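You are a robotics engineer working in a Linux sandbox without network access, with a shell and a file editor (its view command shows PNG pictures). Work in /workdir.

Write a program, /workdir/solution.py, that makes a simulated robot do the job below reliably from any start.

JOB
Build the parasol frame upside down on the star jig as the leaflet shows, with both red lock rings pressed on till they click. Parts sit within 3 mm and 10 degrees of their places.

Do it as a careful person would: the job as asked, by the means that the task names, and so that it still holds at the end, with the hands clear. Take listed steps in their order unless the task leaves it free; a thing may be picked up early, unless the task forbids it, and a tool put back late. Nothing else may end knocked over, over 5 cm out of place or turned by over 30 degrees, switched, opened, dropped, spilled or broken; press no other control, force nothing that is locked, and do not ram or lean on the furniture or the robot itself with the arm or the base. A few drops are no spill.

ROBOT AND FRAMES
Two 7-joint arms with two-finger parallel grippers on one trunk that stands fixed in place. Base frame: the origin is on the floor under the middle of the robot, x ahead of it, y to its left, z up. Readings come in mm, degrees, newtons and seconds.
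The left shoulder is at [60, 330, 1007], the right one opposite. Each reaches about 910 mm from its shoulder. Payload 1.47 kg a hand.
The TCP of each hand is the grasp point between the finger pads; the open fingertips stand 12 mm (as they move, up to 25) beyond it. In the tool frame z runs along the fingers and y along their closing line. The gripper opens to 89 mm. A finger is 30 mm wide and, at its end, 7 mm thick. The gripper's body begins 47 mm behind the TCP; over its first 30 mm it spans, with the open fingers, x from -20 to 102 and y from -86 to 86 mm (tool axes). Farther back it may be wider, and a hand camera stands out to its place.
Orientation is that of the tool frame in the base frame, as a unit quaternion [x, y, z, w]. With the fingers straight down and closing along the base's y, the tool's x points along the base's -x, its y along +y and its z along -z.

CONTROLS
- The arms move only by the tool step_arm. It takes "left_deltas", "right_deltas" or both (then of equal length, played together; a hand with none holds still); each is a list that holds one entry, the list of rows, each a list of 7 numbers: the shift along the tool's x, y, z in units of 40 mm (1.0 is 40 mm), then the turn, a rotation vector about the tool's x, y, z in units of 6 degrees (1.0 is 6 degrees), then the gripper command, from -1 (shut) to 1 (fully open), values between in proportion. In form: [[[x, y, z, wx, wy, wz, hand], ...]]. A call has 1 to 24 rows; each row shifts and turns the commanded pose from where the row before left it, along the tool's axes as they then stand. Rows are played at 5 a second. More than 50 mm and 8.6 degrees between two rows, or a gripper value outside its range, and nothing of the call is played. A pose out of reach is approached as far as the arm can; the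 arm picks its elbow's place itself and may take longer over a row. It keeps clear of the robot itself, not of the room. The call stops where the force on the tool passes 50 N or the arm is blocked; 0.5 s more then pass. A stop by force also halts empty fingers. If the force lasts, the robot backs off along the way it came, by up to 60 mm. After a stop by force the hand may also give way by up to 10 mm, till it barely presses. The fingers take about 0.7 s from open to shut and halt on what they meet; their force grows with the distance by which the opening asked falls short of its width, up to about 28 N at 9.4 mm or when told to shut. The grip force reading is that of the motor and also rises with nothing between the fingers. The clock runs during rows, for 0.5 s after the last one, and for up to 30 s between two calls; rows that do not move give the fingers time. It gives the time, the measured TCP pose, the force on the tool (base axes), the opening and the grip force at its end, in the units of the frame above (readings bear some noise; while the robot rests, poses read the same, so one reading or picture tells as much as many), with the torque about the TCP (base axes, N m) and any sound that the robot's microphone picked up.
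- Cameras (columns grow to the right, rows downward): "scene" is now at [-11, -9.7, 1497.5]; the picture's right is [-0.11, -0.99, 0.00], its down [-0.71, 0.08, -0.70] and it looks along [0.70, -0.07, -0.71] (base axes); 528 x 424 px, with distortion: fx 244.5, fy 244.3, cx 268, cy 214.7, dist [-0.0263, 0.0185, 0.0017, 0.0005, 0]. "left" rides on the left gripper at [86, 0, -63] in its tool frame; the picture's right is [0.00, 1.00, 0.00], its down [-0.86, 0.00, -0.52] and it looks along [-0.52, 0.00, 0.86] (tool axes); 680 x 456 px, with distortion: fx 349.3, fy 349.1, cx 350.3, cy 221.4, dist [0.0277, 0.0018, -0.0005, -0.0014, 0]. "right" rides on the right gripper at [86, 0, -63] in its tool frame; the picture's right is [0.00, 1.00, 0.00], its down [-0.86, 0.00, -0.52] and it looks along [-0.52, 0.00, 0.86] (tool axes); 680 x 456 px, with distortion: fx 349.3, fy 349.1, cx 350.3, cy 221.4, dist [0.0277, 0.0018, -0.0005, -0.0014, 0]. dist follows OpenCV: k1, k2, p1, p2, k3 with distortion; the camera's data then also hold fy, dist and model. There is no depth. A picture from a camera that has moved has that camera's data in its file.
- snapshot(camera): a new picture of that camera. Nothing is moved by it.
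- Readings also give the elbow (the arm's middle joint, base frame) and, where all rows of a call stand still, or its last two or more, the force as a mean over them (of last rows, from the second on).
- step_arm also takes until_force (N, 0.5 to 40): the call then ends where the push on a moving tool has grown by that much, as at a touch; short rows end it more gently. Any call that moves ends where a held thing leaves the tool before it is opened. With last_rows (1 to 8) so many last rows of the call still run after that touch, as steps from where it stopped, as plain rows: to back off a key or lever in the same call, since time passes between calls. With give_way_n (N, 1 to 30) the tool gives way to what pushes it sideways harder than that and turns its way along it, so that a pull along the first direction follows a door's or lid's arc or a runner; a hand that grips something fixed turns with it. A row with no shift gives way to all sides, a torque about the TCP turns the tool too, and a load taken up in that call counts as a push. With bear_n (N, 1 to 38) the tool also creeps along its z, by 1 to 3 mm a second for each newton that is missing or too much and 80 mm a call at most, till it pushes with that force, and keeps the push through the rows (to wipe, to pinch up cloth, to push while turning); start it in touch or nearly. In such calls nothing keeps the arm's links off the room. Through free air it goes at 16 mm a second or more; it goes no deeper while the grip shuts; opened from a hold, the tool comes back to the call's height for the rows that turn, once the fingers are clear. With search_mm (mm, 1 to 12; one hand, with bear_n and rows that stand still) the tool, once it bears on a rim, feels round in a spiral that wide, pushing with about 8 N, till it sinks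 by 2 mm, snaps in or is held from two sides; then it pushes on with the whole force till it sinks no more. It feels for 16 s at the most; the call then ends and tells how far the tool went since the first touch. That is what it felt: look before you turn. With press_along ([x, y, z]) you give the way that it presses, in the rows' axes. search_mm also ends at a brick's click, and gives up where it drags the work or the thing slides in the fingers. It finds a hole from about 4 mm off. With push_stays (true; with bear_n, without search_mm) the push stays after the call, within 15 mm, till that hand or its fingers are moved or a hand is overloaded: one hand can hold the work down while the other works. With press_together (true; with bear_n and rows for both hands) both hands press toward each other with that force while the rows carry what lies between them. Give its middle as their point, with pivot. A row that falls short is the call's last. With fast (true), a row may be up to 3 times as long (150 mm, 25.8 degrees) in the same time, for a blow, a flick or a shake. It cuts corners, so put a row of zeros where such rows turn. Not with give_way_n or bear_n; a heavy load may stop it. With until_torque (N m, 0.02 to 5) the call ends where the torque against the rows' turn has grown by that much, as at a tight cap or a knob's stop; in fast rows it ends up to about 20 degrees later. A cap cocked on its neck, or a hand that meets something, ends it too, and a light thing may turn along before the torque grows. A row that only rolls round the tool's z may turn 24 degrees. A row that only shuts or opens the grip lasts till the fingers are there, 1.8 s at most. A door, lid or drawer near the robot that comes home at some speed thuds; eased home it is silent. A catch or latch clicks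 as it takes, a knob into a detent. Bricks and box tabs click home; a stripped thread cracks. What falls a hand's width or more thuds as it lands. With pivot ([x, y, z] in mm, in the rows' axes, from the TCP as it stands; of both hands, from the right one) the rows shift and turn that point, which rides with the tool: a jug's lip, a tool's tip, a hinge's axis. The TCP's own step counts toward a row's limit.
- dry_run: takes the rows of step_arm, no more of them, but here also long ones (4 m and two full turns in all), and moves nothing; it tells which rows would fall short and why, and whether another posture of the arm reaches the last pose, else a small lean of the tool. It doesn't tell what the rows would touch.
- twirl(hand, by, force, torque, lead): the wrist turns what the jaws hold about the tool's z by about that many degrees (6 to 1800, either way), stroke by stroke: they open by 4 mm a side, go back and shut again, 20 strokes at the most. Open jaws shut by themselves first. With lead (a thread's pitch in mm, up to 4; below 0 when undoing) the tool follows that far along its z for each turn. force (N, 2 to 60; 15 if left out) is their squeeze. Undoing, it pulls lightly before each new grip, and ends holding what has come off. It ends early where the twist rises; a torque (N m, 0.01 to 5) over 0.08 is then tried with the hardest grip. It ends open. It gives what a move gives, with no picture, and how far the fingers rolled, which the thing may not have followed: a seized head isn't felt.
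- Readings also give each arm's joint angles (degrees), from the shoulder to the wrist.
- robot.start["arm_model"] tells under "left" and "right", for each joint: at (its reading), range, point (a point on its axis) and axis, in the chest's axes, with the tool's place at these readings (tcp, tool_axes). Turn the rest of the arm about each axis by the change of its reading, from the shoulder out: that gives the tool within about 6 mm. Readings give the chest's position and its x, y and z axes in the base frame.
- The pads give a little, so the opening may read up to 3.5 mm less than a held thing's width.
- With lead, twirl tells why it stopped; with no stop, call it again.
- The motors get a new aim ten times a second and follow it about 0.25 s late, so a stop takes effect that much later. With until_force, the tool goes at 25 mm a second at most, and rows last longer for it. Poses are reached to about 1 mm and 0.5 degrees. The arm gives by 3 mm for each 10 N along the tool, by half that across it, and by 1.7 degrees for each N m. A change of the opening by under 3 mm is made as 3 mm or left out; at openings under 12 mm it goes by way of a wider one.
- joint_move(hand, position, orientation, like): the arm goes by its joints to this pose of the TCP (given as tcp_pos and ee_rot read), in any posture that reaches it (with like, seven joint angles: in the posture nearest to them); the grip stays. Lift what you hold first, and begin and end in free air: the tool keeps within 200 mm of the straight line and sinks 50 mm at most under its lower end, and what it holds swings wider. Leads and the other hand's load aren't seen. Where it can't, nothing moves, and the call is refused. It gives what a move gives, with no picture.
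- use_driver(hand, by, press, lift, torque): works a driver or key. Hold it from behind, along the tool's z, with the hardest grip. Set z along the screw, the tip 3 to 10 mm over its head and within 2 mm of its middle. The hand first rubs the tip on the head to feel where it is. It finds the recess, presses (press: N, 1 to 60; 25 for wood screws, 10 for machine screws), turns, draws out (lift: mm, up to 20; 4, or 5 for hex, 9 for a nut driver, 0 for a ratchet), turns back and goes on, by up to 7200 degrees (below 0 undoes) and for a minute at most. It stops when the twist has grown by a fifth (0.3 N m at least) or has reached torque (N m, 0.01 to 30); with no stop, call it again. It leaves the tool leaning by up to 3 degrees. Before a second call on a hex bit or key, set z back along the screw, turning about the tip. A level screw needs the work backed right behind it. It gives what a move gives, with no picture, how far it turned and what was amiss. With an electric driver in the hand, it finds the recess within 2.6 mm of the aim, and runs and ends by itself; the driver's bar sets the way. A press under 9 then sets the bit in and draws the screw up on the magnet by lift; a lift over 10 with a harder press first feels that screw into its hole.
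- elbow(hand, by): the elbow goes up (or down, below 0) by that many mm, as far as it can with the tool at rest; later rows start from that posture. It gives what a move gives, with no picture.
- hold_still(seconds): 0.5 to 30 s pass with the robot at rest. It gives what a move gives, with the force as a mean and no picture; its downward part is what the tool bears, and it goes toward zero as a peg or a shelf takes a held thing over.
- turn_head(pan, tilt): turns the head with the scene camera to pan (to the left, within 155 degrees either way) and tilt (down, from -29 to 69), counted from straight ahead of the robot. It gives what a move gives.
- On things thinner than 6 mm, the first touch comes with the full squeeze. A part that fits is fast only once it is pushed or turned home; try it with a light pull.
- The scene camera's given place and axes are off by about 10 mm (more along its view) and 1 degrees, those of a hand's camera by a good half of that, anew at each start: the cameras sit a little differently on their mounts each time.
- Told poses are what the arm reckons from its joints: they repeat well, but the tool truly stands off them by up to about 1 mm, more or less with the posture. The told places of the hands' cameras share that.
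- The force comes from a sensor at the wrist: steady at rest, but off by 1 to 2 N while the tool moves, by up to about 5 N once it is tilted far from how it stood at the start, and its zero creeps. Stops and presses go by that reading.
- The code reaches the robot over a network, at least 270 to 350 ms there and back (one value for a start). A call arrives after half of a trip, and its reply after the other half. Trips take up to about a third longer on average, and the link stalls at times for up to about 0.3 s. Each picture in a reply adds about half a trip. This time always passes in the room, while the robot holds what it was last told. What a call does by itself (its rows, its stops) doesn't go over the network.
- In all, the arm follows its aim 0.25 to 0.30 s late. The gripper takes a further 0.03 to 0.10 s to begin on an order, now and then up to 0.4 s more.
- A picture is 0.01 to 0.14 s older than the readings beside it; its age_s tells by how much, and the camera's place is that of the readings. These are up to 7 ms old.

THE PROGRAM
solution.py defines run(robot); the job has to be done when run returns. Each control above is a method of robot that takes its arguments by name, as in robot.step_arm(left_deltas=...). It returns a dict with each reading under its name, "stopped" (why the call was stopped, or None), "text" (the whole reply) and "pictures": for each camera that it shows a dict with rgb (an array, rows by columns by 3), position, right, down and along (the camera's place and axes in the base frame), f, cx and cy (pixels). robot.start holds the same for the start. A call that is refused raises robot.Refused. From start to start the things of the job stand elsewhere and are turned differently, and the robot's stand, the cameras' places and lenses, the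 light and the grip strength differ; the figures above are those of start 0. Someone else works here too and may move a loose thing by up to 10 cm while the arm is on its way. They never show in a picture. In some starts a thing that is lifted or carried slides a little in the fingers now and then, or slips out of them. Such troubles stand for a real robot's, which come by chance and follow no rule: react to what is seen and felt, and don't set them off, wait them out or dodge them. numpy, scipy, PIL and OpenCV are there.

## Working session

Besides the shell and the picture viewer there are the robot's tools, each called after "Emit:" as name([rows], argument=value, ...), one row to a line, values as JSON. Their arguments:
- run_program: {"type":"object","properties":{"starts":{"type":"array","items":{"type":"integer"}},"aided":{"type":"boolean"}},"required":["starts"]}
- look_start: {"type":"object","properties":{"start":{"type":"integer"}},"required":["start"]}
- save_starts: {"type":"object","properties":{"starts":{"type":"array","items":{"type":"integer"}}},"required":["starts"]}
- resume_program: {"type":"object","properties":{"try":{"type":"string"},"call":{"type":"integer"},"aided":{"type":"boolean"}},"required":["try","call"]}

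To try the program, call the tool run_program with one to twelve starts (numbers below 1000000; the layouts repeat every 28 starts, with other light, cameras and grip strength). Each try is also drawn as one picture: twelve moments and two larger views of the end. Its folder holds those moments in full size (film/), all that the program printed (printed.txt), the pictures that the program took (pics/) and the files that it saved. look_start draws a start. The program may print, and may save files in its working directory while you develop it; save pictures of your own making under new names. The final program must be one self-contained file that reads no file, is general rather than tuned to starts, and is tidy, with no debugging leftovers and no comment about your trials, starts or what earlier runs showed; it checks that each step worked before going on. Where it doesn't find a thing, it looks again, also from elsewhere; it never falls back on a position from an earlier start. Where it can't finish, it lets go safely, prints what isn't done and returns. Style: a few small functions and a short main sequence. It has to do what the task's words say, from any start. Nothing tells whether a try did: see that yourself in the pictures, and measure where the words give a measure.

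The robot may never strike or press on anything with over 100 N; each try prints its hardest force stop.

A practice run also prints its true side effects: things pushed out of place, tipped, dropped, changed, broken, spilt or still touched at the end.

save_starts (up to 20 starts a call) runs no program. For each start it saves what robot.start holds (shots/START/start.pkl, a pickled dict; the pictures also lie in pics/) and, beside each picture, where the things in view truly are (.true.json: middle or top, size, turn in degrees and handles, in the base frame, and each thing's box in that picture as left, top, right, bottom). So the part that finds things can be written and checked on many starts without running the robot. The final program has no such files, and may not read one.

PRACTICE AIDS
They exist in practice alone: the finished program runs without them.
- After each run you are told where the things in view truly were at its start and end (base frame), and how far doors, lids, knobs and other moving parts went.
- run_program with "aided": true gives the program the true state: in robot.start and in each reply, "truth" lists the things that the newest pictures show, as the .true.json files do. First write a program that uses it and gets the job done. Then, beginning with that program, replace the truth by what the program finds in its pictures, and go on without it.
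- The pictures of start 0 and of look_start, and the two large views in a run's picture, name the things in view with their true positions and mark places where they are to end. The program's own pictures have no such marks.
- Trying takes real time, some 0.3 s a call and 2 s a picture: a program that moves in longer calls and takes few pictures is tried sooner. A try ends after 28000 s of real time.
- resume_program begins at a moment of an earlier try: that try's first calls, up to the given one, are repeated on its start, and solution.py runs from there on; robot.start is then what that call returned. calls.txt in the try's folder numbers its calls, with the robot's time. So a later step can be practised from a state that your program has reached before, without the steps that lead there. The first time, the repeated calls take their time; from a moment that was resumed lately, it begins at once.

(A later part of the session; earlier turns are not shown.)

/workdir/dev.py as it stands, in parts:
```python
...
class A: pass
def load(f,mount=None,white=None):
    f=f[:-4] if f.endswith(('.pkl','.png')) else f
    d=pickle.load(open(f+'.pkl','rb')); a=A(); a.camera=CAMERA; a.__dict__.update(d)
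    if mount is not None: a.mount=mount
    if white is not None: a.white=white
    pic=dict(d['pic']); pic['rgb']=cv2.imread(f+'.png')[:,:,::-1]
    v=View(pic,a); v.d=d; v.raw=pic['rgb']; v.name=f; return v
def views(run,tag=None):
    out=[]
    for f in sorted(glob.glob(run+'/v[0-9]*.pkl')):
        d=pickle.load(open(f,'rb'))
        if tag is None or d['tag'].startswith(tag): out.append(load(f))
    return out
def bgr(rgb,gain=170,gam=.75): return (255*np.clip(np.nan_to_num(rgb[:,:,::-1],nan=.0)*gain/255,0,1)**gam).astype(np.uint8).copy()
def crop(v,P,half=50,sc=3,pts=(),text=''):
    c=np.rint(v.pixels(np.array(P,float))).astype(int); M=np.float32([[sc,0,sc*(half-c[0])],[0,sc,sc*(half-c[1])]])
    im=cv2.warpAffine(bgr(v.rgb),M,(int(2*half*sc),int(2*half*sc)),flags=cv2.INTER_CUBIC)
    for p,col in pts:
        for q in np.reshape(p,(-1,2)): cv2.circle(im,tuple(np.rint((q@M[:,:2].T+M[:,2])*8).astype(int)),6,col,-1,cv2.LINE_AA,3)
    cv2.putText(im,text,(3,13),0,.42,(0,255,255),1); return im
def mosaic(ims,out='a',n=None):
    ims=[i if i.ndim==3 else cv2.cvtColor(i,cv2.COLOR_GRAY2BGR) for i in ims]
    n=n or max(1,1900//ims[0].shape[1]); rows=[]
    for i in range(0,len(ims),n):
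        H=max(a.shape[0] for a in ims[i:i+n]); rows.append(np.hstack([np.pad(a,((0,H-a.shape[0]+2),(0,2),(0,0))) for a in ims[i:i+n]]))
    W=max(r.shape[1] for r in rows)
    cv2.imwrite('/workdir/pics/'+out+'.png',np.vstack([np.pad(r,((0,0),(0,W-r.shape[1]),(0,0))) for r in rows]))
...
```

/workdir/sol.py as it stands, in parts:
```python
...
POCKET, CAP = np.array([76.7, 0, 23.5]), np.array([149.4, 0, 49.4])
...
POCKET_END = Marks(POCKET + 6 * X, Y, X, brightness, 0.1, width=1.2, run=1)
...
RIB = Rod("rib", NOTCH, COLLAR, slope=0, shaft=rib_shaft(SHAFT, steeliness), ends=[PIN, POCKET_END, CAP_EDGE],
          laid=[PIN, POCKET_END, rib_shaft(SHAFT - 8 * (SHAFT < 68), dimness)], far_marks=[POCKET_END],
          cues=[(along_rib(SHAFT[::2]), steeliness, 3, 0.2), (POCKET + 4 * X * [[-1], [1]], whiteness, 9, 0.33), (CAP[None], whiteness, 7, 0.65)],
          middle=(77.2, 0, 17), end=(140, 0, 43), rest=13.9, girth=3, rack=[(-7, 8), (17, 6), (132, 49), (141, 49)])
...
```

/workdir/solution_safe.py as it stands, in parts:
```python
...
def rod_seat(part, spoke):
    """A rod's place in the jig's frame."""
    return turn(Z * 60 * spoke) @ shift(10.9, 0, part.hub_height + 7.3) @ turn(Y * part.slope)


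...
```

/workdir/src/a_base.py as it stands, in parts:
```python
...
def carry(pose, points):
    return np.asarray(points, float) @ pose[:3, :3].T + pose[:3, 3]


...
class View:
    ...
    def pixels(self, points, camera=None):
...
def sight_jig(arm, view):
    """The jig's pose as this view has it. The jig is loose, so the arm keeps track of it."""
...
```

```bash
cd /workdir; cat > t1.py <<'E'
from dev import *
ims=[]
for run in ['runs/056_start65661','runs/056_start34552']:
  for v in views(run,'after rib')[:6]:
    k=int(v.d['tag'].split()[-1]); a=A(); a.jig=v.d['jig']
    jig=sight_jig(a,v); S=jig@rod_seat(RIB,k)
    ims.append(crop(v,carry(S,POCKET),half=30,sc=5,pts=[(v.pixels(carry(S,POCKET_END.points)),(0,0,255))],text=v.name[5:]))
mosaic(ims,'a',6)
vs=views('runs/056_start65661','after rib')[:3]
mosaic([bgr(v.rgb) for v in vs],'b',3)
E
python3 t1.py; cat src/a_base.py
```

```text
"""Builds the parasol frame upside down on the star jig.

Lengths are in mm and angles in degrees. A pose is a 4 x 4 matrix in the base frame.
"""
import contextlib
import itertools

import cv2
import numpy as np
from numpy.lib.stride_tricks import sliding_window_view
from scipy.optimize import least_squares
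from scipy.spatial.transform import Rotation

SHOULDERS = {"left": np.array([60, 330, 1007.0]), "right": np.array([60, -330, 1007.0])}
STRETCH = 642                   # the farthest that the wrist gets from the shoulder
OPEN = 89                       # the widest opening of the fingers
CLEAR = 925                     # height of the TCP at which a hand clears the work
LOWEST = 855                    # the lowest that the TCP goes for a look
X, Y, Z = np.eye(3)


class Trouble(Exception):
    """A step did not work."""


# ---------------------------------------------------------------- poses

def shift(*by):
    pose = np.eye(4)
    pose[:3, 3] = np.hstack(by)
    return pose


def turn(vector):
    pose = np.eye(4)
    pose[:3, :3] = cv2.Rodrigues(np.radians(vector, dtype=float))[0]
    return pose


def nudge(six):
    """A shift and a rotation vector as one pose."""
    return shift(six[:3]) @ turn(six[3:])


def inv(pose):
    return np.linalg.inv(pose)


def carry(pose, points):
    return np.asarray(points, float) @ pose[:3, :3].T + pose[:3, 3]


def place_of(pose):
    return pose[:3, 3].copy()


def rotation_of(pose):
    return Rotation.from_matrix(pose[:3, :3]).as_rotvec(degrees=True)


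def length(vector):
    return np.linalg.norm(vector, axis=-1)


def unit(vector):
    return vector / (length(vector)[..., None] + 1e-9)


def bearing(vector):
    return np.degrees(np.arctan2(vector[1], vector[0]))


def heading(yaw):
    return np.stack([np.cos(np.radians(yaw)), np.sin(np.radians(yaw)), 0 * yaw], -1)


def wrap(angle, period=360):
    return (angle + period / 2) % period - period / 2


def tilt_of(pose):
    return np.degrees(np.arccos(np.clip(pose[2, 2], -1, 1)))


def levelled(pose, height):
    return shift(pose[:2, 3], height) @ turn(Z * bearing(pose[:, 0]))


def hand(yaw, pitch=0, roll=0):
    """The tool with its camera's side towards yaw, and its fingers leaning that way by pitch."""
    return turn(Z * yaw) @ turn(Y * -pitch) @ turn(X * (roll + 180))


def lean_and_yaw(pose):
    """Splits a tool's pose so that it is turn(lean) @ hand(yaw)."""
    axis = np.cross(-Z, pose[:3, 2])
    lean = unit(axis) * (180 - tilt_of(pose))
    return lean, bearing((turn(-lean) @ pose)[:, 0])


# ---------------------------------------------------------------- pictures

CAMERA = shift(86.1, 0, -63.3) @ turn(Z * 90) @ turn(X * -31.15)       # about where a hand's camera is, in the tool's frame


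def finger_tip(opening):
    """How far the fingertips stand beyond the TCP."""
    return np.interp(opening, [36, 60, OPEN], [24.4, 20, 11.5])


def blur(image, sigma):
    return cv2.GaussianBlur(image, (0, 0), sigma)


class View:
    """A picture from a hand's camera, in colours relative to the jig's plate.

    told is the camera's pose as the robot gives it, and camera its true pose.
    """

    def __init__(self, picture, arm):
        self.told = shift(picture["position"])
        axes = np.column_stack([picture["right"], picture["down"], picture["along"]])
        self.told[:3, :3] = Rotation.from_matrix(axes).as_matrix()
        self.camera = self.told @ arm.mount
        self.focus = np.array([picture["f"], picture["fy"]])
        self.centre = np.array([picture["cx"], picture["cy"]])
        self.lens = picture["dist"]
        self.tool, self.reading = self.told @ inv(arm.camera), arm.pose
        self.rgb = (picture["rgb"] / arm.white).astype(np.float32)
        self.free = np.ones(self.rgb.shape[:2], np.uint8)
        tip, half = finger_tip(arm.opening), arm.opening / 2
        outline = [(-0.7, tip), (8, tip), (14.5, tip - 8), (-0.7, -35), (27, -35)]
        for side in (-1, 1):
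            self.hide(carry(self.tool, [(x, side * (half + y), z + 0.7) for x in (-16, 16) for y, z in outline]))

    def pixels(self, points, camera=None):
        seen = carry(inv(self.camera if camera is None else camera), points)
        x, y = np.moveaxis(np.clip(seen[..., :2] / np.maximum(seen[..., 2:], 1), -3, 3), -1, 0)
        k1, k2, p1, p2, k3 = self.lens
        r2 = x * x + y * y
        k = 1 + r2 * (k1 + r2 * (k2 + r2 * k3))
        bent = [x * k + 2 * p1 * x * y + p2 * (r2 + 2 * x * x), y * k + 2 * p2 * x * y + p1 * (r2 + 2 * y * y)]
        return np.stack(bent, -1) * self.focus + self.centre

    def hide(self, corners):
        """Leaves out the part of the picture that a convex body covers."""
        cv2.fillConvexPoly(self.free, cv2.convexHull(np.rint(self.pixels(corners)).astype(np.int32)), 0)

    def colours(self, pixels):
        """The colours at a table of pixels; NaN where nothing is seen."""
        pixels = pixels.astype(np.float32)
        rgb = cv2.remap(self.rgb, pixels, None, cv2.INTER_LINEAR, borderMode=cv2.BORDER_REPLICATE)
        rgb[cv2.remap(self.free, pixels, None, cv2.INTER_NEAREST) == 0] = np.nan
        return rgb

    def plan(self, middle, half, step):
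        """The picture laid on the level square about middle, and the place of each of its cells."""
        ticks = np.arange(-half, half + step / 2, step)
        places = middle + ticks[:, None, None] * Y + ticks[None, :, None] * X
        return self.colours(self.pixels(places)), places


def brightness(rgb):
    return rgb.mean(-1)


def darkness(rgb):
    return -brightness(rgb)


def dimness(rgb):
    """Darkness to which the red lines do not add."""
    return -rgb[..., 0]


def redness(rgb):
    return (rgb[..., 0] - rgb[..., 1]) / (brightness(rgb) + 0.06)


def greenness(rgb):
    return (rgb[..., 1] - (rgb[..., 0] + rgb[..., 2]) / 2) / (brightness(rgb) + 0.06)


def warmth(rgb):
    return (rgb[..., 0] - rgb[..., 2]) / (brightness(rgb) + 0.06)


def purple(rgb):
    """Red and blue together: high on the grey plate, low on the green table."""
    return (rgb[..., 0] + rgb[..., 2]) / 2


# ---------------------------------------------------------------- arms

class Arm:
    """One arm with its gripper and camera. aim is the pose that it was last told."""

    def __init__(self, robot, side):
        self.robot, self.side, self.shoulder = robot, side, SHOULDERS[side]
        self.outward = np.sign(self.shoulder[1])
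        self.mishaps = Trouble, robot.Refused, ValueError, cv2.error        # the last two from a picture that nothing fits
        self.camera, self.mount, self.white, self.jig = CAMERA, np.eye(4), np.full(3, 170.0), None
        self.read(robot.start)
        self.aim, self.grip, self.heard = self.pose, OPEN, ""
        self.racked, self.rack_at, self.grasps, self.taken_at, self.lost_at, self.hub_yaw = [], [], [], None, None, 0

    def read(self, reply):
        self.pose = shift(reply[self.side + "_tcp_pos"])
        self.pose[:3, :3] = Rotation.from_quat(reply[self.side + "_ee_rot"]).as_matrix()
        self.opening = reply[self.side + "_width"]
        self.force = np.array(reply[self.side + "_ft_force"])
        self.joints = np.array(reply[self.side + "_joint angles"])

    def azimuth(self, place):
        return bearing(place - self.shoulder)

    def stretch(self, pose):
        """How far from the shoulder the wrist has to be for this pose."""
        arm = carry(pose, -247 * Z) - self.shoulder
        along = arm @ pose[:3, 2]
        return np.hypot(length(arm - along * pose[:3, 2]) - 76, along)

    def strain(self, pose):
        """0 for an easy pose, 1 at the limit of the arm: stretched, folded up, or with the wrist wound up."""
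        wrist = carry(pose, -247 * Z)
        folded = (400 - min(length((wrist - self.shoulder)[:2]), length((place_of(pose) - self.shoulder)[:2]) + 40)) / 165
        wound = (abs(wrap(lean_and_yaw(pose)[1] - self.azimuth(wrist))) - 120) / 100
        return max(0, (self.stretch(pose) - 560) / (STRETCH - 560), folded, wound)

    def rows(self, poses):
        steps = [inv(a) @ b for a, b in zip([self.aim] + poses, poses)]
        return [[*map(float, np.r_[place_of(s) / 40, rotation_of(s) / 6, 2 * self.grip / OPEN - 1])] for s in steps]

    def play(self, poses, **options):
        """Goes through the poses. Returns whether it got to the last one."""
        for first in range(0, len(poses), 24):
            batch = poses[first:first + 24]
            reply = self.robot.step_arm(**{self.side + "_deltas": [self.rows(batch)]}, **options)
            self.read(reply)
            self.heard += reply["text"]
            self.aim, lag = batch[-1], inv(batch[-1]) @ self.pose
            if self.grip == 0 and self.opening < 0.8:
                self.aim, self.lost_at = self.pose, place_of(self.pose)
                raise Trouble("the fingers are empty")
            if reply["stopped"] or length(self.force) < 4 and (length(place_of(lag)) > 8 or length(rotation_of(lag)) > 3):
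                self.aim = self.pose
                return False
            if length(self.force) < 1.5:
                self.aim = self.aim @ nudge(0.25 * np.r_[place_of(lag), rotation_of(lag)])
        return True

    def route(self, origin, goal, step):
        """Poses on the straight way to the goal, with a turn that keeps the wrist within its range."""
        (lean, yaw), (new_lean, new_yaw) = lean_and_yaw(origin), lean_and_yaw(goal)
        start, end = place_of(origin), place_of(goal)
        spin = wrap(new_yaw - yaw)
        if abs(spin) > 30:
            yaw_by_wrist = self.azimuth(place_of(self.pose)) + self.outward * self.joints[6]
            yaw = yaw_by_wrist + wrap(yaw - yaw_by_wrist)
            spin = self.azimuth(end) + wrap(new_yaw - self.azimuth(end)) - yaw
        count = max(length(end - start) / step, np.hypot(spin, length(new_lean - lean)) / 7)
        shares = np.cumsum([0.5] + [1] * int(count) + [0.6, 0.2]) if count > 0.02 else np.ones(1)
        return [shift(start + s * (end - start)) @ turn(lean + s * (new_lean - lean)) @ hand(yaw + s * spin)
                for s in shares / shares[-1]]

    def reach(self, *goals, step=45):
        poses = []
        for goal in goals:
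            poses += self.route(poses[-1] if poses else self.aim, goal, step)
        return self.play(poses + poses[-1:])

    def go(self, *goals, step=45):
        if not self.reach(*goals, step=step):
            raise Trouble(f"the {self.side} arm did not get to {place_of(goals[-1]).round()}")

    def aloft(self, pose, height=CLEAR):
        """The pose raised clear of the work, and drawn in if that is out of reach."""
        pose = shift(Z * max(height - pose[2, 3], 0)) @ pose
        while self.stretch(pose) > STRETCH:
            pose = shift(-5 * heading(self.azimuth(place_of(pose)))) @ pose
        return pose

    def flipped(self):
        """Whether the shoulder or the wrist has turned over, towards the limits of its joints."""
        return (abs(self.joints[[0, 2, 4]]) > [120, 100, 165]).any() or abs(self.joints[4]) > 90 and self.joints[5] < 0

    def unwind(self, goal):
        """Goes by the joints to the arm's plain posture, if there is a way: well above the goal, or else on the way to it."""
        azimuth = self.azimuth(place_of(goal))
        halfway = shift(self.shoulder + 420 * heading(azimuth)) @ hand(azimuth)
        if not self.reach(self.aloft(self.aim, CLEAR + 70)):
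            self.reach(halfway)
        for pose in (self.aloft(goal, CLEAR + 70), halfway):
            like = self.outward * np.array([-azimuth, 0, 0, 0, 0, 0, wrap(lean_and_yaw(pose)[1] - azimuth)]) + [0, 0, 0, 100, 0, 70, 0]
            with contextlib.suppress(self.robot.Refused):
                self.read(self.robot.joint_move(hand=self.side, position=place_of(pose).tolist(), like=like.tolist(),
                                                orientation=Rotation.from_matrix(pose[:3, :3]).as_quat().tolist()))
                self.aim = pose
                return
            log('REFUSED unwind')

    def travel(self, goal):
        """Goes up, over and down to the goal."""
        if self.flipped() or not self.reach(self.aloft(self.aim), self.aloft(goal)) or self.flipped():
            self.unwind(goal)
            self.go(self.aloft(goal))
        if length(place_of(goal - self.aim)) > 2:
            self.go(goal)

    def lift(self, by, step=20):
        self.go(shift(Z * by) @ self.aim, step=step)

    def feel(self, goal, force, step=2.0):
        """Moves straight on to the goal, without turning. Returns how far short a touch stopped it."""
        start, way = self.aim, place_of(goal) - place_of(self.aim)
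        shares = np.linspace(0, 1, int(length(way) / step) + 2)[1:]
        done = self.play([shift(share * way) @ start for share in shares], until_force=force)
        return 0 if done else length(place_of(goal) - place_of(self.aim))

    def settle(self, goal, point):
        """Goes to the goal, and corrects the aim till this point of the tool is where the goal puts it."""
        self.go(goal, step=10)
        for _ in range(2):
            miss = (carry(goal, point) - carry(self.pose, point)) * [1, 1, 0]
            if not 0.35 < length(miss) < 2.5:
                break
            self.play([shift(miss) @ self.aim] * 3)

    def fingers(self, opening):
        self.grip = opening
        self.play([self.aim] * 2)

    def look(self):
        return View(self.robot.snapshot(camera=self.side)["pictures"][self.side], self)

    def viewpoint(self, target, distance, twist=0, lean=31):
        """A pose in reach with the camera aimed at the target; lean 31 without twist looks straight down."""
        back = shift(-carry(CAMERA, distance * Z))
        for more, swing in sorted(itertools.product(range(0, 40, 4), range(-120, 121, 15)), key=lambda c: c[0] + abs(c[1])):
            yaw = self.azimuth(target) + swing
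            pose = shift(target) @ turn(heading(yaw - 90) * (lean + more)) @ hand(yaw + twist) @ back
            pose = shift(max(LOWEST - pose[2, 3], 0) * unit(place_of(pose @ CAMERA) - target)) @ pose
            if self.strain(pose) < 0.9:
                return pose
        raise Trouble(f"the {self.side} camera cannot get to see {target.round()}")

    def look_at(self, target, distance, twist=0, lean=31):
        self.grip = OPEN
        self.travel(self.viewpoint(target, distance, twist, lean))
        return self.look()

    def park(self):
        self.travel(shift(400, 500 * self.outward, 1020) @ hand(0))


# ---------------------------------------------------------------- fitting lines and edges

class Marks:
    """Points on a line or an edge of a model.

    The shade, a function of the colours, is higher on a line of this width than beside it;
    without a width it falls along `across`, over an edge.
    """

    def __init__(self, points, along, across, shade, least, width=0, run=1.5):
        self.points, self.along, self.across = (a.reshape(-1, 3) for a in np.broadcast_arrays(points, along, across))
        self.shade, self.least, self.width, self.run = shade, least, width, run

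    def seek(self, view, pose, reach):
        """Finds the marks within reach of where the pose puts them: (points, pixels, normals per mm)."""
        at, along, across = (view.pixels(carry(pose, self.points + d)) for d in (0, self.along, self.across))
        along, across = along - at, across - at
        normal = unit(along)[:, ::-1] * [1, -1]
        normal *= np.where((normal * across).sum(1) < 0, -1, 1)[:, None]
        scale = view.focus[0] / length(carry(pose, self.points) - place_of(view.camera))
        wing = np.hypot(0.9 * self.width * scale, 2.5) if self.width else np.full(len(at), 1.3)
        ticks = np.linspace(-1, 1, 2 * int(2 * reach * np.median(scale)) + 9)
        offsets = ticks * reach * scale[:, None]

        def shade_at(by):
            spots = at[:, None] + normal[:, None] * (offsets + by[:, None])[..., None]
            return self.shade(np.mean([view.colours(spots + k * self.run * along[:, None]) for k in (-1, -0.3, 0.3, 1)], 0))

        before, after = shade_at(-wing), shade_at(wing)
        if self.width:
            middle = (shade_at(-wing / 4) + shade_at(wing / 4)) / 2
            score = middle - np.maximum(before, after)
        else:
            score = before - after
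        score = np.nan_to_num(score, nan=-9)
        top = score.argmax(1)[:, None]
        peak = np.take_along_axis(score, top, 1)
        near = abs(offsets - np.take_along_axis(offsets, top, 1)) < wing[:, None] + 0.5
        weight = np.clip(score - peak / 2, 0, None) * near + 1e-9
        found = at + normal * ((weight * offsets).sum(1) / weight.sum(1))[:, None]
        good = (peak[:, 0] > self.least) & ~(near & (score == -9)).any(1) & (abs(ticks[top[:, 0]]) < 1)
        return self.points[good], found[good], (normal / scale[:, None])[good]


def misses(view, pose, sighting, camera=None):
    """How far, in mm, the pose puts marks from where they were seen."""
    points, pixels, normals = sighting
    return ((view.pixels(carry(pose, points), camera) - pixels) * normals).sum(1)


def sight(view, pose, marks, reach):
    return [np.concatenate(column) for column in zip(*(m.seek(view, pose, reach) for m in marks))]


def fit_marks(views, marks, pose, doubt, reaches, pivot=0 * Z):
    """The pose that puts the marks where the views show them; doubt is how far it may be off, along and about its axes."""
    def moved(six):
        return pose @ shift(pivot) @ nudge(six * doubt) @ shift(-pivot)

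    def errors(six):
        return np.concatenate([misses(view, moved(six), sighting) for view, sighting in seen] + [0.1 * six])

    six = np.zeros(6)
    for reach in reaches:
        seen = [(view, sight(view, moved(six), marks, reach)) for view in views]
        six = least_squares(errors, six, loss="soft_l1" if reach > 3 else "cauchy", f_scale=0.3, max_nfev=15).x
    return moved(six)


def agreeing(view, pose, marks, within=0.7):
    """How many of the marks are seen where the pose puts them."""
    return int((abs(misses(view, pose, sight(view, pose, marks, 2.5))) < within).sum())


# ---------------------------------------------------------------- the jig

# The jig's frame lies in the middle of its plate's top, with x along a red line.
TABLE, BOARD = -5.6, 3.4        # heights in that frame
SPOKES = heading(60.0 * np.arange(6))[:, None]
SIDES = heading(30 + 60.0 * np.arange(6))[:, None]
RED_LINES = Marks(SPOKES * np.arange(28, 130, 5)[:, None], SPOKES, np.cross(Z, SPOKES), redness, 0.05, width=1)
PLATE_EDGES = Marks(140.2 * SIDES + np.cross(Z, SIDES) * np.arange(-55, 56, 10)[:, None],
                    np.cross(Z, SIDES), SIDES, purple, 0.08)
JIG_MARKS = [RED_LINES, PLATE_EDGES]


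def hexagon(yaw, step):
    """+1 on the plate and -1 on a band about it."""
    ticks = np.arange(-190, 191, step)
    cells = ticks[:, None, None] * Y + ticks[None, :, None] * X
    out = (cells @ heading(yaw + 30 + 60.0 * np.arange(6)).T).max(-1)
    inside, band = (out < 138) & (out > 100), (out > 142) & (out < 162)
    return (inside / inside.sum() - band / band.sum()).astype(np.float32)


def spot_jig(view, level):
    """The jig's rough pose, from the grey hexagon on the green table."""
    rgb, places = view.plan(np.r_[view.camera[:2, 3], level], 480, 4)
    grey = np.nan_to_num(np.min([2 - 16 * greenness(rgb), 4 - 10 * warmth(rgb), 8 * brightness(rgb) - 3], 0).clip(-1, 1))
    scores = np.array([cv2.filter2D(grey, -1, hexagon(yaw, 4), borderType=cv2.BORDER_CONSTANT) for yaw in range(0, 60, 3)])
    best = np.unravel_index(scores.argmax(), scores.shape)
    if scores[best] < 0.9:
        raise Trouble("the jig is not in view")
    return shift(places[best[1:]]) @ turn(Z * 3 * best[0])


def sight_jig(arm, view):
    """The jig's pose as this view has it. The jig is loose, so the arm keeps track of it."""
    jig = fit_marks([view], JIG_MARKS, arm.jig, [4, 4, 2, 0.3, 0.3, 1], (9, 4, 2))
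    if agreeing(view, jig, JIG_MARKS) < 30:
        raise Trouble("the jig is not where it was")
    arm.jig = levelled(jig, arm.jig[2, 3])
    return jig


def finger_edges(side):
    """The outline of an open finger, in the tool's frame."""
    edges = (([(15, y, 10.5) for y in (47, 48.5, 50)], Y, Z), ([(x, 44.4, 10) for x in range(-10, 11, 5)], X, Z),
             ([(-13.85, 44.4, z) for z in range(-14, 7, 5)], Z, -X), ([(15, 52.5, z) for z in (0, 4, 8)], Z, side * Y))
    return [Marks(np.multiply(points, [1, side, 1]), along, across, darkness, 0.1) for points, along, across in edges]


FINGERS = finger_edges(-1) + finger_edges(1)


def spot_fingers(views):
    """Roughly how far the camera is off its told place, by where the dark fingers stand in all of the views."""
    light = blur(np.max([brightness(view.rgb) for view in views], 0).clip(0, 0.5), 3)
    offsets = np.array(list(itertools.product(range(-18, 19, 2), repeat=3)), float)
    points, across = (np.concatenate(column) for column in zip(*((marks.points, marks.across) for marks in FINGERS)))

    def light_beside(side):
        seen = carry(inv(views[0].told) @ views[0].tool, points + side * across) - offsets[:, None]
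        return cv2.remap(light, views[0].pixels(seen, np.eye(4)).astype(np.float32), None, cv2.INTER_LINEAR, borderMode=cv2.BORDER_REPLICATE)

    return offsets[(light_beside(1) - light_beside(-1)).sum(1).argmax()]


def fit_mount(views, jig):
    """How the camera is off its told pose and how the jig lies, so that the jig and the fingers are where the views show them."""
    def errors(x):
        return np.concatenate([misses(view, pose, sighting, view.told @ nudge(x[:6])) for view, *sightings in seen
                               for pose, sighting in zip((jig @ nudge(x[6:]), view.tool), sightings)] + [0.3 * x / doubt])

    x, doubt = np.r_[spot_fingers(views), np.zeros(9)], np.array([5, 5, 8, 1, 1, 1, 20, 20, 10, 0.1, 0.1, 5])
    log('fingers', x[:3])
    for reach in (24, 12, 5, 2):
        for view in views:
            view.camera = view.told @ nudge(x[:6])
        seen = [(view, sight(view, jig @ nudge(x[6:]), JIG_MARKS, reach), sight(view, view.tool, FINGERS, min(reach, 3))) for view in views]
        x = least_squares(errors, x, loss="soft_l1", f_scale=0.4, max_nfev=30).x
    return nudge(x[:6]), jig @ nudge(x[6:])


def calibrate(arm, jig):
    """Finds how the camera sits on the hand, its white, and the jig's pose, from several looks at the jig."""
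    arm.robot.tag = "cal"  # dev
    views = [arm.look_at(place_of(jig), *how) for how in ((290, -75, 12), (240, -10, 55), (300, 0, 8), (290, 75, 12))]
    camera = shift(np.mean([place_of(inv(view.reading) @ view.told - CAMERA) for view in views], 0)) @ CAMERA
    plate = carry(jig, SIDES * np.arange(40, 120, 10)[:, None])
    white = np.nanmedian([view.colours(view.pixels(plate)) for view in views], axis=(0, 1, 2))
    for view in views:
        view.rgb, view.tool, view.free[:] = view.rgb / white, view.told @ inv(camera), 1
    mount, jig = fit_mount(views, jig)
    log('cal', six(mount), sum(agreeing(view, jig, JIG_MARKS) for view in views), sum(agreeing(view, view.tool, FINGERS) for view in views), place_of(jig), place_of(camera - CAMERA))
    if sum(agreeing(view, jig, JIG_MARKS) for view in views) < 300 or sum(agreeing(view, view.tool, FINGERS) for view in views) < 50:
        raise Trouble("the jig's lines or the fingers are not seen well enough")
    arm.camera, arm.mount, arm.white, arm.jig = camera, mount, arm.white * white, levelled(jig, jig[2, 3])


def find_jig(arm):
    """Finds the jig and calibrates the camera on it. A jig that was known keeps the numbers of its spokes."""
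    for x, y in ((560, 0), (560, 200), (560, -200), (400, 0), (700, 0)):
        with contextlib.suppress(*arm.mishaps):
            arm.robot.tag = "over"  # dev
            jig = spot_jig(arm.look_at(np.array([x, y, 745.0]), 430), 745)
            if arm.jig is not None:
                jig = jig @ turn(Z * 60 * round(bearing((inv(jig) @ arm.jig)[:, 0]) / 60))
            return calibrate(arm, jig)
    raise Trouble("the jig was not found")
```

View /workdir/pics/a.png

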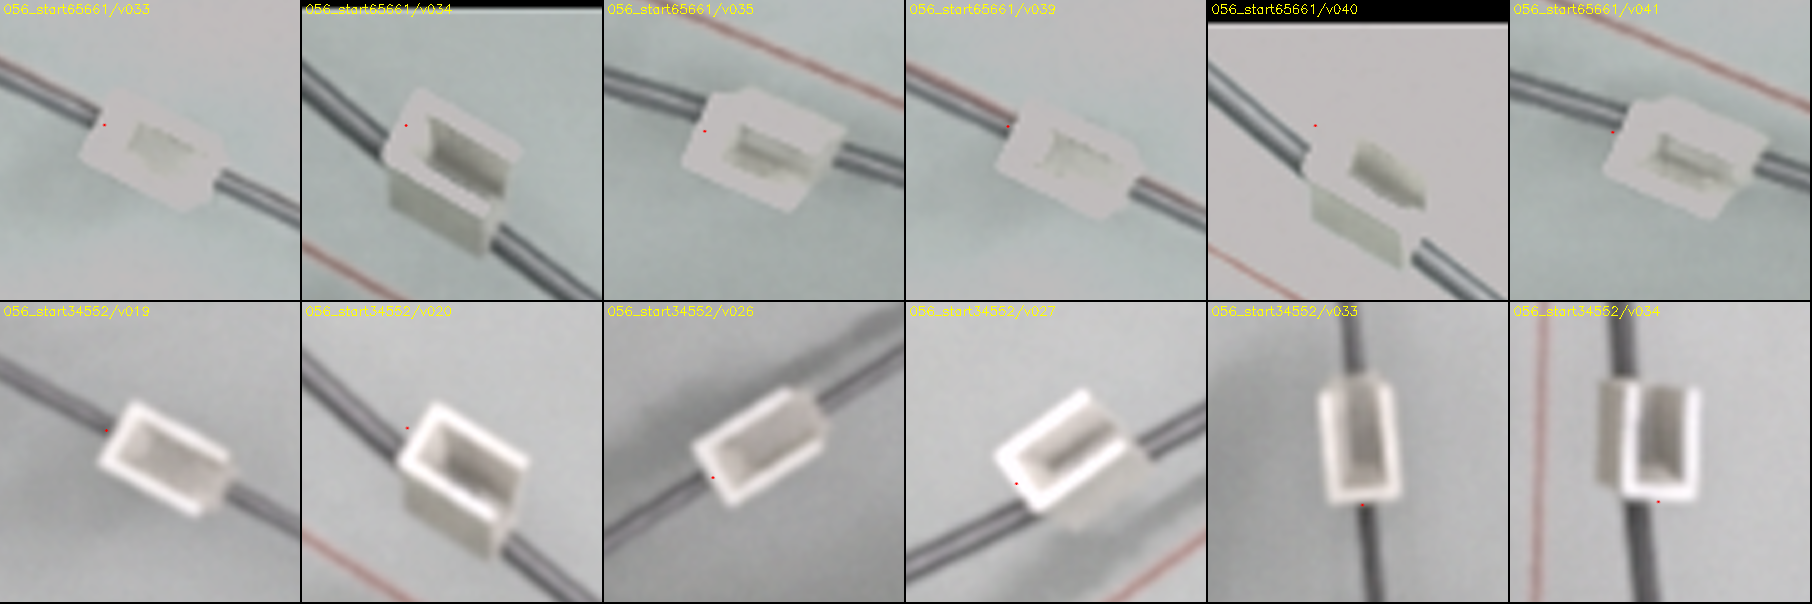

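```bash
cd /workdir; cat > t2.py <<'E'
from dev import *
for run in sorted(glob.glob('runs/05[1346]_*')):
    fs=sorted(glob.glob(run+'/v[0-9]*.pkl'))
    if not fs: continue
    w={}
    for f in fs[::6]:
        d=pickle.load(open(f,'rb')); w[d['side']]=d['white']
    print(run[5:],{k:np.round(v) for k,v in w.items()})
vs=views('runs/056_start65661')
print([(v.name[-4:],v.d['tag']) for v in vs[:36]])
mosaic([cv2.resize(v.raw[:,:,::-1],None,fx=.68,fy=.68) for v in [vs[i] for i in (1,2,3,4,27,28,29,30,31,33,34,40)]],'a',4)
E
python3 t2.py
```

```text
051_start105 {'left': array([148., 149., 140.]), 'right': array([146., 142., 130.])}
051_start57 {'left': array([153., 152., 146.]), 'right': array([157., 148., 136.])}
051_start61 {'left': array([148., 147., 140.]), 'right': array([136., 137., 131.])}
051_start62 {'left': array([178., 179., 165.]), 'right': array([151., 155., 147.])}
051_start63 {'left': array([164., 170., 163.]), 'right': array([132., 142., 140.])}
051_start64 {'left': array([158., 152., 137.]), 'right': array([125., 125., 114.])}
051_start69 {'left': array([155., 160., 154.]), 'right': array([142., 150., 143.])}
051_start74 {'left': array([136., 134., 128.]), 'right': array([140., 143., 140.])}
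051_start79 {'left': array([179., 182., 169.]), 'right': array([177., 170., 155.])}
051_start80 {'left': array([144., 156., 154.]), 'right': array([158., 167., 168.])}
051_start82 {'left': array([184., 177., 163.]), 'right': array([160., 148., 132.])}
051_start83 {'left': array([163., 172., 164.]), 'right': array([111., 121., 119.])}
053_start0 {'left': array([163., 164., 154.])}
053_start1 {'left': array([147., 154., 156.])}
053_start12 {'left': array([153., 156., 150.])}
053_start15 {'left': array([153., 156., 145.])}
053_start19 {'left': array([138., 144., 142.])}
053_start21 {'left': array([153., 157., 150.])}
053_start22 {'left': array([159., 161., 157.])}
053_start3 {'left': array([169., 170., 160.])}
053_start4 {'left': array([161., 158., 138.])}
053_start7 {'left': array([159., 160., 150.])}
054_start0 {'left': array([163., 165., 154.])}
054_start1 {'left': array([147., 154., 156.])}
054_start12 {'left': array([154., 157., 152.])}
054_start18 {'left': array([182., 180., 161.])}
054_start19 {'left': array([138., 144., 142.])}
054_start21 {'left': array([153., 156., 151.])}
054_start22 {'left': array([159., 162., 158.])}
054_start23 {'left': array([151., 156., 142.])}
054_start3 {'left': array([169., 170., 160.])}
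054_start4 {'left': array([160., 158., 137.])}
054_start46 {'left': array([171., 173., 165.])}
054_start74 {'left': array([137., 134., 129.])}
056_start127880 {'left': array([168., 168., 157.]), 'right': array([154., 149., 140.])}
056_start15882 {'left': array([177., 182., 179.]), 'right': array([141., 145., 142.])}
056_start190099 {'left': array([150., 149., 136.]), 'right': array([176., 171., 156.])}
056_start22101 {'left': array([154., 156., 143.]), 'right': array([162., 164., 151.])}
056_start249238 {'left': array([162., 160., 153.]), 'right': array([178., 166., 150.])}
056_start25240 {'left': array([144., 141., 130.]), 'right': array([152., 147., 132.])}
056_start283459 {'left': array([170., 170., 166.]), 'right': array([152., 156., 156.])}
056_start314569 {'left': array([159., 161., 149.]), 'right': array([156., 157., 144.])}
056_start34552 {'left': array([166., 172., 163.]), 'right': array([155., 155., 148.])}
056_start345679 {'left': array([204., 196., 173.]), 'right': array([176., 162., 142.])}
056_start65661 {'left': array([247., 254., 254.])}
056_start9663 {'left': array([129., 133., 127.]), 'right': array([183., 183., 173.])}
[('v000', 'over'), ('v001', 'cal'), ('v002', 'cal'), ('v003', 'cal'), ('v004', 'cal'), ('v005', 'find rib'), ('v006', 'find rib'), ('v007', 'find rib'), ('v008', 'find rib'), ('v009', 'find rib'), ('v010', 'find rib'), ('v011', 'find rib'), ('v012', 'find notch'), ('v013', 'find notch'), ('v014', 'find notch'), ('v015', 'find notch'), ('v016', 'pre notch'), ('v017', 'inhand notch'), ('v018', 'check'), ('v019', 'after notch'), ('v020', 'find notch'), ('v021', 'find notch'), ('v022', 'find notch'), ('v023', 'find notch'), ('v024', 'pre notch'), ('v025', 'inhand notch'), ('v026', 'inhand notch'), ('v027', 'after notch'), ('v028', 'find rib'),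 ('v029', 'pre rib'), ('v030', 'shut rib 0'), ('v031', 'high rib 0'), ('v032', 'inhand rib 0'), ('v033', 'after rib 0'), ('v034', 'after rib 0'), ('v035', 'after rib 0')]
```

View /workdir/pics/a.png

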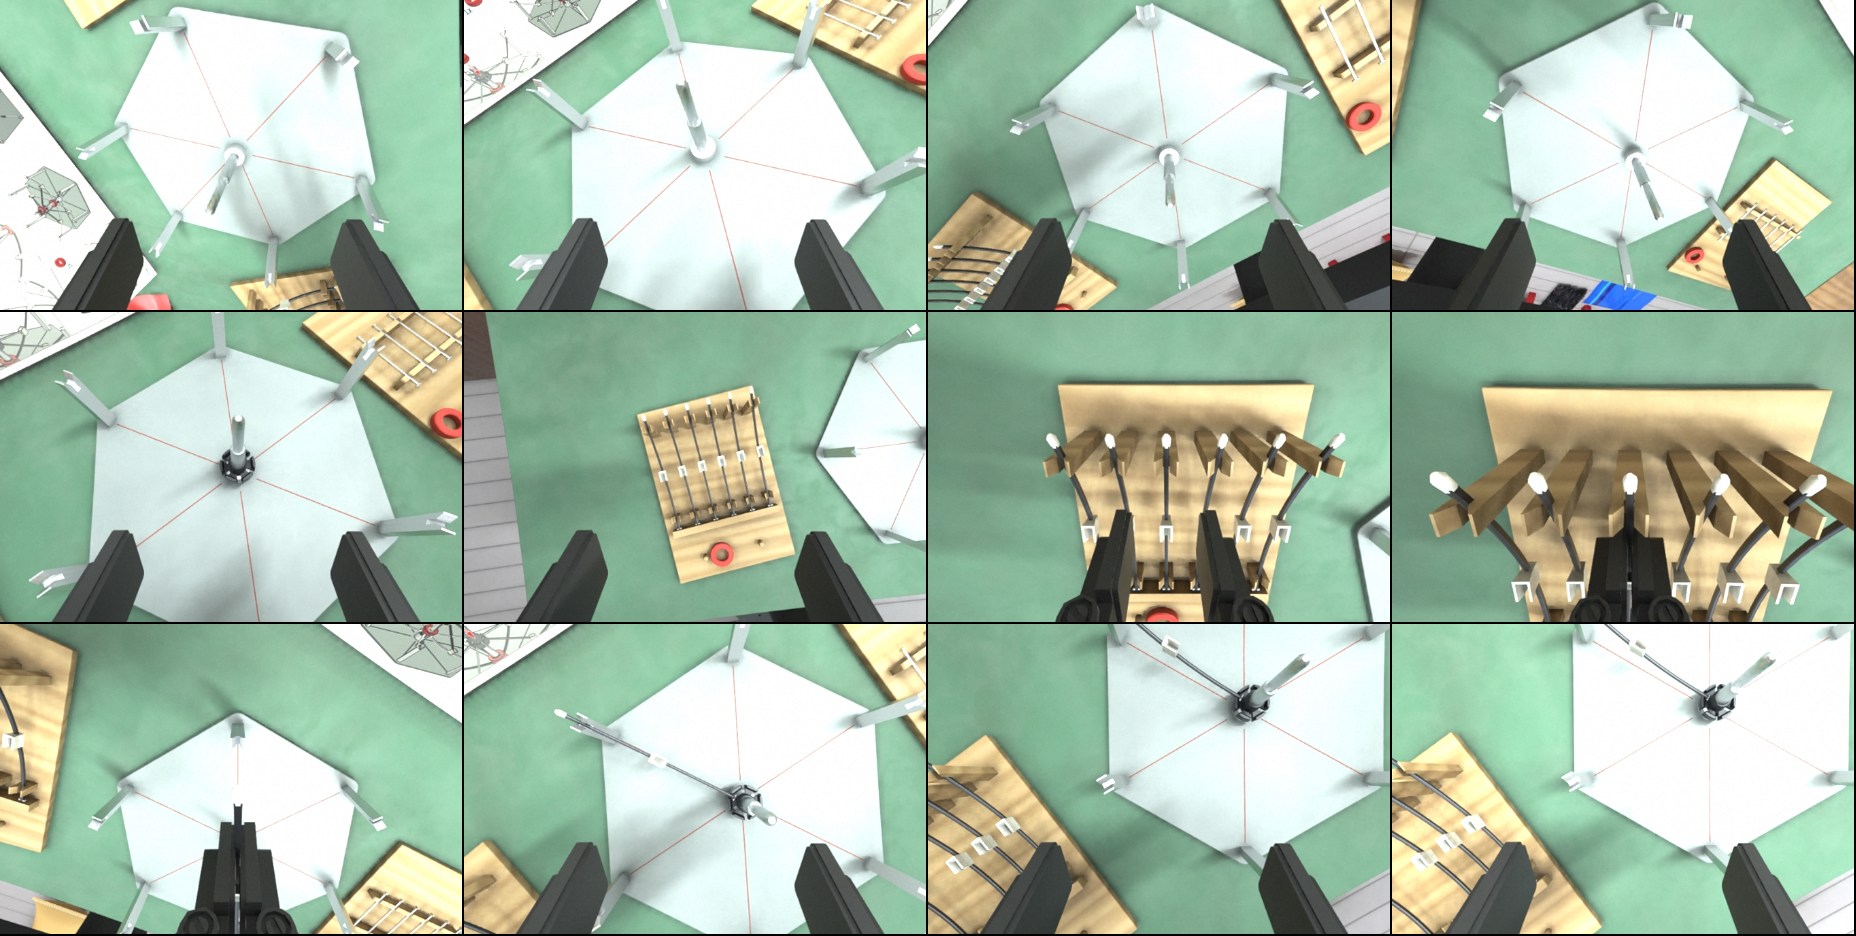

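```bash
cd /workdir; ls shots | wc -l; ls shots | tr '\n' ' '; ls shots/0 shots/0/pics 2>/dev/null; cat src/b_round.py
```

```text
28
0 1 10 11 12 13 14 15 16 17 18 19 2 20 21 22 23 24 25 26 27 3 4 5 6 7 8 9 shots/0:
pics
start.pkl

shots/0/pics:
000_left.json
000_left.png
000_left.true.json
000_right.json
000_right.png
000_right.true.json
000_scene.json
000_scene.png
000_scene.true.json
# ---------------------------------------------------------------- seeing hubs and rings

SIDE, TOP, BORE, HOLE = (255 * np.eye(4)).tolist()      # the kinds of face, a channel each
FLOOR = [100, 155, 0, 0]
TONES = np.float32([[1, -0.3], [1, 0.5], [0.9, -0.4], [0.4, 0], [0, 0]])    # their usual cover and shading, and the rim's
TONE_HOLD = np.diag(np.float32([12, 7, 4, 1, 3]))


def circle(radius, height):
    return heading(np.arange(0.0, 360, 18)) * radius + Z * height


def prism(base, height, look=TOP):
    """An upright convex body: its corners, those of its top and of its base, and how its top looks."""
    return np.r_[base, base + Z * height], base + Z * height, base, look


def crown():
    """The six teeth of a hub, each a floor and a wall, with a slot along x."""
    rim = 16.5 * heading(np.linspace(-23, 23, 4))
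    floor, wall = np.r_[rim, [(8, 2.4, 0), (8, -2.4, 0)]], np.r_[rim, [(13.7, 4.7, 0), (13.7, -4.7, 0)]]
    return [prism(carry(turn(Z * yaw), base), *rest)
            for base, *rest in ((floor, 4, FLOOR), (wall, 9)) for yaw in range(30, 360, 60)]


def blackness(rgb):
    """How much like a hub each pixel is: darker than the ground, or without colour on coloured ground."""
    edge = np.r_[rgb[0], rgb[-1], rgb[:, 0], rgb[:, -1]]
    edge = edge[np.isfinite(edge[:, 0])]
    ground = np.median(edge, 0) if len(edge) else np.array([0.45, 0.65, 0.5])
    light = rgb[..., 2] / ground[2]
    if greenness(ground) < 0.08 and warmth(ground) < 0.2:
        return np.clip(2 - 2.8 * light, 0, 1 - scarlet(rgb))
    plain = np.minimum(1.5 - 2 * np.maximum(greenness(rgb) / 0.2, warmth(rgb) / 0.42), 1.7 - 1.5 * brightness(rgb))
    return np.clip(np.maximum(2 - 4.2 * light, plain), 0, 1 - scarlet(rgb))


def scarlet(rgb):
    return np.clip((redness(rgb) - 0.38) / 0.4, 0, 1)


def on_table(cover):
    """The convex part of a patch that bare ground spans. The floor beyond the table's edge looks like a hub."""
    ground = cv2.morphologyEx(np.uint8(cover < 0.3), cv2.MORPH_OPEN, np.ones((5, 5)))
    return ground.any() and cv2.fillConvexPoly(ground, cv2.convexHull(cv2.findNonZero(ground)), 1) > 0


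class Round:
    """A hub or a ring: prisms about a bore. Its frame lies in the middle of its underside."""

    def __init__(self, name, shade, prisms, bore, height, girth, hold):
        self.name, self.shade, self.height, self.girth, self.hold = name, shade, height, girth, hold
        polygons = [polygon for *outlines, _ in prisms for polygon in outlines] + [circle(bore / 2, z) for z in (0, height)]
        self.points, self.breaks = np.concatenate(polygons), np.cumsum([len(p) for p in polygons])[:-1]
        self.middles = np.array([body.mean(0) for body, *_ in prisms])
        self.looks = [look for *_, look in prisms]
        self.middle = shift(Z * height / 2)

    def draw(self, view, pose, corner, size):
        """The share of each pixel, in a square of the picture, that sides, tops and the bore's wall cover."""
        spots = (view.pixels(carry(pose, self.points)) - corner) * 3 + 1
        *hulls, foot, mouth = (cv2.convexHull(p) for p in np.split(spots.astype(np.float32), self.breaks))
        canvas = np.zeros((3 * size, 3 * size, 4), np.uint8)

        def fill(polygon, look):
            cv2.fillConvexPoly(canvas, np.rint(polygon * 8).astype(np.int32), look, shift=3)

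        eye = carry(inv(pose), place_of(view.camera))
        over = 1 if eye[2] > 9 else -1
        for i in np.argsort(self.middles @ (unit(eye * [1, 1, 0]) + over * Z / 100) + [100 * over * (look is TOP) for look in self.looks]):
            fill(hulls[3 * i], SIDE)
            fill(*(hulls[3 * i + 1], self.looks[i]) if over > 0 else (hulls[3 * i + 2], TOP))
        fill(mouth if over > 0 else foot, BORE)
        area, hole = cv2.intersectConvexConvex(foot, mouth)
        if area > 1:
            fill(hole, HOLE)
        return cv2.resize(canvas, (size, size), interpolation=cv2.INTER_AREA).astype(np.float32) / 255

    def patch(self, view, pose):
        """The square of the picture about the part: corner, size, the part's cover and shading, and where they count."""
        middle = place_of(pose @ self.middle)
        size = int(view.focus[0] / length(middle - place_of(view.camera)) * (self.height / 2 + 48))
        corner = np.rint(view.pixels(middle) - size / 2)
        rgb = view.colours(corner + np.stack(np.meshgrid(range(size), range(size)), -1))
        cover = np.nan_to_num(self.shade(rgb)).astype(np.float32)
        valid = np.isfinite(rgb[..., 0]) & on_table(cover)
        cover *= valid
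        light, inner = np.log(np.nan_to_num(brightness(rgb)) + 0.05), cv2.erode(cover, np.ones((3, 3))) + 1e-6
        light -= np.average(light, weights=inner)
        light *= 0.4 / (np.sqrt(np.average(light ** 2, weights=inner)) + 0.05)
        return corner, size, np.dstack([cover, inner * light]), valid[..., None]

    def mismatch(self, view, pose, patch, sigma):
        """The picture less the drawing, whose faces and rim take the tones that suit best."""
        corner, size, shown, valid = patch
        faces = self.draw(view, pose, corner, size)
        cover = blur(faces.sum(2), 1.5)
        faces = blur(np.dstack([faces, 4 * cover * (1 - cover)]) * valid, sigma).reshape(-1, 5)
        shown = blur(shown, sigma).reshape(-1, 2)
        tones = np.linalg.solve(faces.T @ faces + TONE_HOLD ** 2, faces.T @ shown + TONE_HOLD ** 2 @ TONES)
        return np.r_[faces @ tones - shown, TONE_HOLD @ (tones - TONES)].ravel()

    def fit(self, views, pose, doubt, blurs, yaw=0):
        """The pose in which the part looks most like the views, and how much of it does not match.

        doubt is how far the pose may be off along and about the part's axes, turned by yaw.
        """
        axes = self.middle @ turn(Z * yaw)
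        patches, doubt = [self.patch(view, pose) for view in views], np.array(doubt, float)

        def moved(six):
            return pose @ axes @ nudge(six) @ inv(axes)

        def errors(six, sigma):
            return np.concatenate([self.mismatch(view, moved(six), patch, sigma) for view, patch in zip(views, patches)])

        six, free = np.zeros(6), doubt > 0
        for sigma in np.repeat(blurs, 3):
            steps = np.diag([0.3, 0.3, 0.6, 2, 2, 2])[free] * sigma
            slopes = np.array([(errors(six + s, sigma) - errors(six - s, sigma)) / (2 * s.sum()) for s in steps])
            prior = np.diag(2 / doubt[free] ** 2)
            six[free] -= 1.3 * np.linalg.solve(slopes @ slopes.T + prior, slopes @ errors(six, sigma) + prior @ six[free])
        return moved(six), ((errors(six, 1) ** 2).sum() + 10) / (sum((patch[2] ** 2).sum() for patch in patches) + 10)


NOTCH = Round("notch", blackness, crown() + [prism(circle(8.5, 4), 16)], bore=12.5, height=20, girth=17, hold=10.5)
RUNNER = Round("runner", blackness, crown() + [prism(circle(8.5, 4), 16), prism(circle(7.4, 20), 16)],
               bore=8.5, height=36, girth=17, hold=10.5)
RING = Round("ring", scarlet, [(np.r_[circle(15.5, 0), circle(16.5, 1), circle(16.5, 7)], circle(15.8, 8), circle(15.5, 0), TOP)],
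             bore=17.5, height=8, girth=33, hold=1.5)


def spot_rounds(view, part, level):
    """Places in the view where a blot of the part's colour and size lies on the table, the boards or the jig."""
    rgb, places = view.plan(np.r_[view.camera[:2, 3], level + part.height / 3], 400, 2)
    distance = length(np.stack(np.meshgrid(*[np.arange(-44, 45, 2)] * 2), -1))

    def mean(image, inner, outer):
        mask = (distance >= inner) & (distance < outer)
        return cv2.filter2D(image, -1, (mask / mask.sum()).astype(np.float32), borderType=cv2.BORDER_CONSTANT)

    shade = part.shade(rgb)
    bench = (greenness(rgb) > 0.12) | (warmth(rgb) > 0.3) | (brightness(rgb) > 0.65)
    strange = np.nan_to_num(np.maximum(shade, ~bench), nan=0.5)
    score = mean(np.nan_to_num(shade), 8, 16) - 1.5 * mean(strange, 26, 40)
    peaks = np.argwhere((score > 0.35) & (score == cv2.dilate(score, np.ones((21, 21)))))
    return [(score[tuple(peak)], places[tuple(peak)]) for peak in peaks]


def pose_round(views, part, place):
    """The pose of a part that is near the place, upright, leaning or lying, and how much of it does not match."""
    def ranked(poses, blurs):
        return sorted((part.fit(views, pose, [8, 8, 8, 30, 30, 20], blurs) for pose in poses), key=lambda fit: fit[1])

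    def tilted(lean, step):
        return [shift(place) @ turn(lean * heading(yaw)) @ inv(part.middle) for yaw in range(0, 360, step)]

    place = place_of(part.fit(views, shift(place) @ inv(part.middle), [8, 8, 8, 0, 0, 0], [5, 3])[0] @ part.middle)
    lying = [pose for pose, _ in ranked(tilted(80 if part is RING else 120, 30), [2.5])[:2]]
    poses = tilted(0, 360) + tilted(25, 60) + lying + ([] if part is RING else tilted(180, 360))
    fits = ranked([pose @ turn(Z * yaw) for pose in poses for yaw in ([0] if part is RING else [0, 20, 40])], [2])
    return ranked([pose for pose, _ in fits[:5]], [1.5, 0.8])[0]
```

Emit:
save_starts(starts=[65661,345679,9663,2001,2002,2003,2004,2005,2006,2007,2008,2009,2010,2011,2012,2013,2014,2015,2016,2017])

```text
shots/65661: start.pkl, pics/000_scene.true.json, pics/000_right.true.json, pics/000_left.true.json
shots/345679: start.pkl, pics/000_scene.true.json, pics/000_right.true.json, pics/000_left.true.json
shots/9663: start.pkl, pics/000_scene.true.json, pics/000_right.true.json, pics/000_left.true.json
shots/2001: start.pkl, pics/000_scene.true.json, pics/000_right.true.json, pics/000_left.true.json
shots/2002: start.pkl, pics/000_scene.true.json, pics/000_right.true.json, pics/000_left.true.json
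shots/2003: start.pkl, pics/000_scene.true.json, pics/000_right.true.json, pics/000_left.true.json
shots/2004: start.pkl, pics/000_scene.true.json, pics/000_right.true.json, pics/000_left.true.json
shots/2005: start.pkl, pics/000_scene.true.json, pics/000_right.true.json, pics/000_left.true.json
shots/2006: start.pkl, pics/000_scene.true.json, pics/000_right.true.json, pics/000_left.true.json
shots/2007: start.pkl, pics/000_scene.true.json, pics/000_right.true.json, pics/000_left.true.json
shots/2008: start.pkl, pics/000_scene.true.json, pics/000_right.true.json, pics/000_left.true.json
shots/2009: start.pkl, pics/000_scene.true.json, pics/000_right.true.json, pics/000_left.true.json
shots/2010: start.pkl, pics/000_scene.true.json, pics/000_right.true.json, pics/000_left.true.json
shots/2011: start.pkl, pics/000_scene.true.json, pics/000_right.true.json, pics/000_left.true.json
shots/2012: start.pkl, pics/000_scene.true.json, pics/000_right.true.json, pics/000_left.true.json
shots/2013: start.pkl, pics/000_scene.true.json, pics/000_right.true.json, pics/000_left.true.json
shots/2014: start.pkl, pics/000_scene.true.json, pics/000_right.true.json, pics/000_left.true.json
shots/2015: start.pkl, pics/000_scene.true.json, pics/000_right.true.json, pics/000_left.true.json
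shots/2016: start.pkl, pics/000_scene.true.json, pics/000_right.true.json, pics/000_left.true.json
shots/2017: start.pkl, pics/000_scene.true.json, pics/000_right.true.json, pics/000_left.true.json
```

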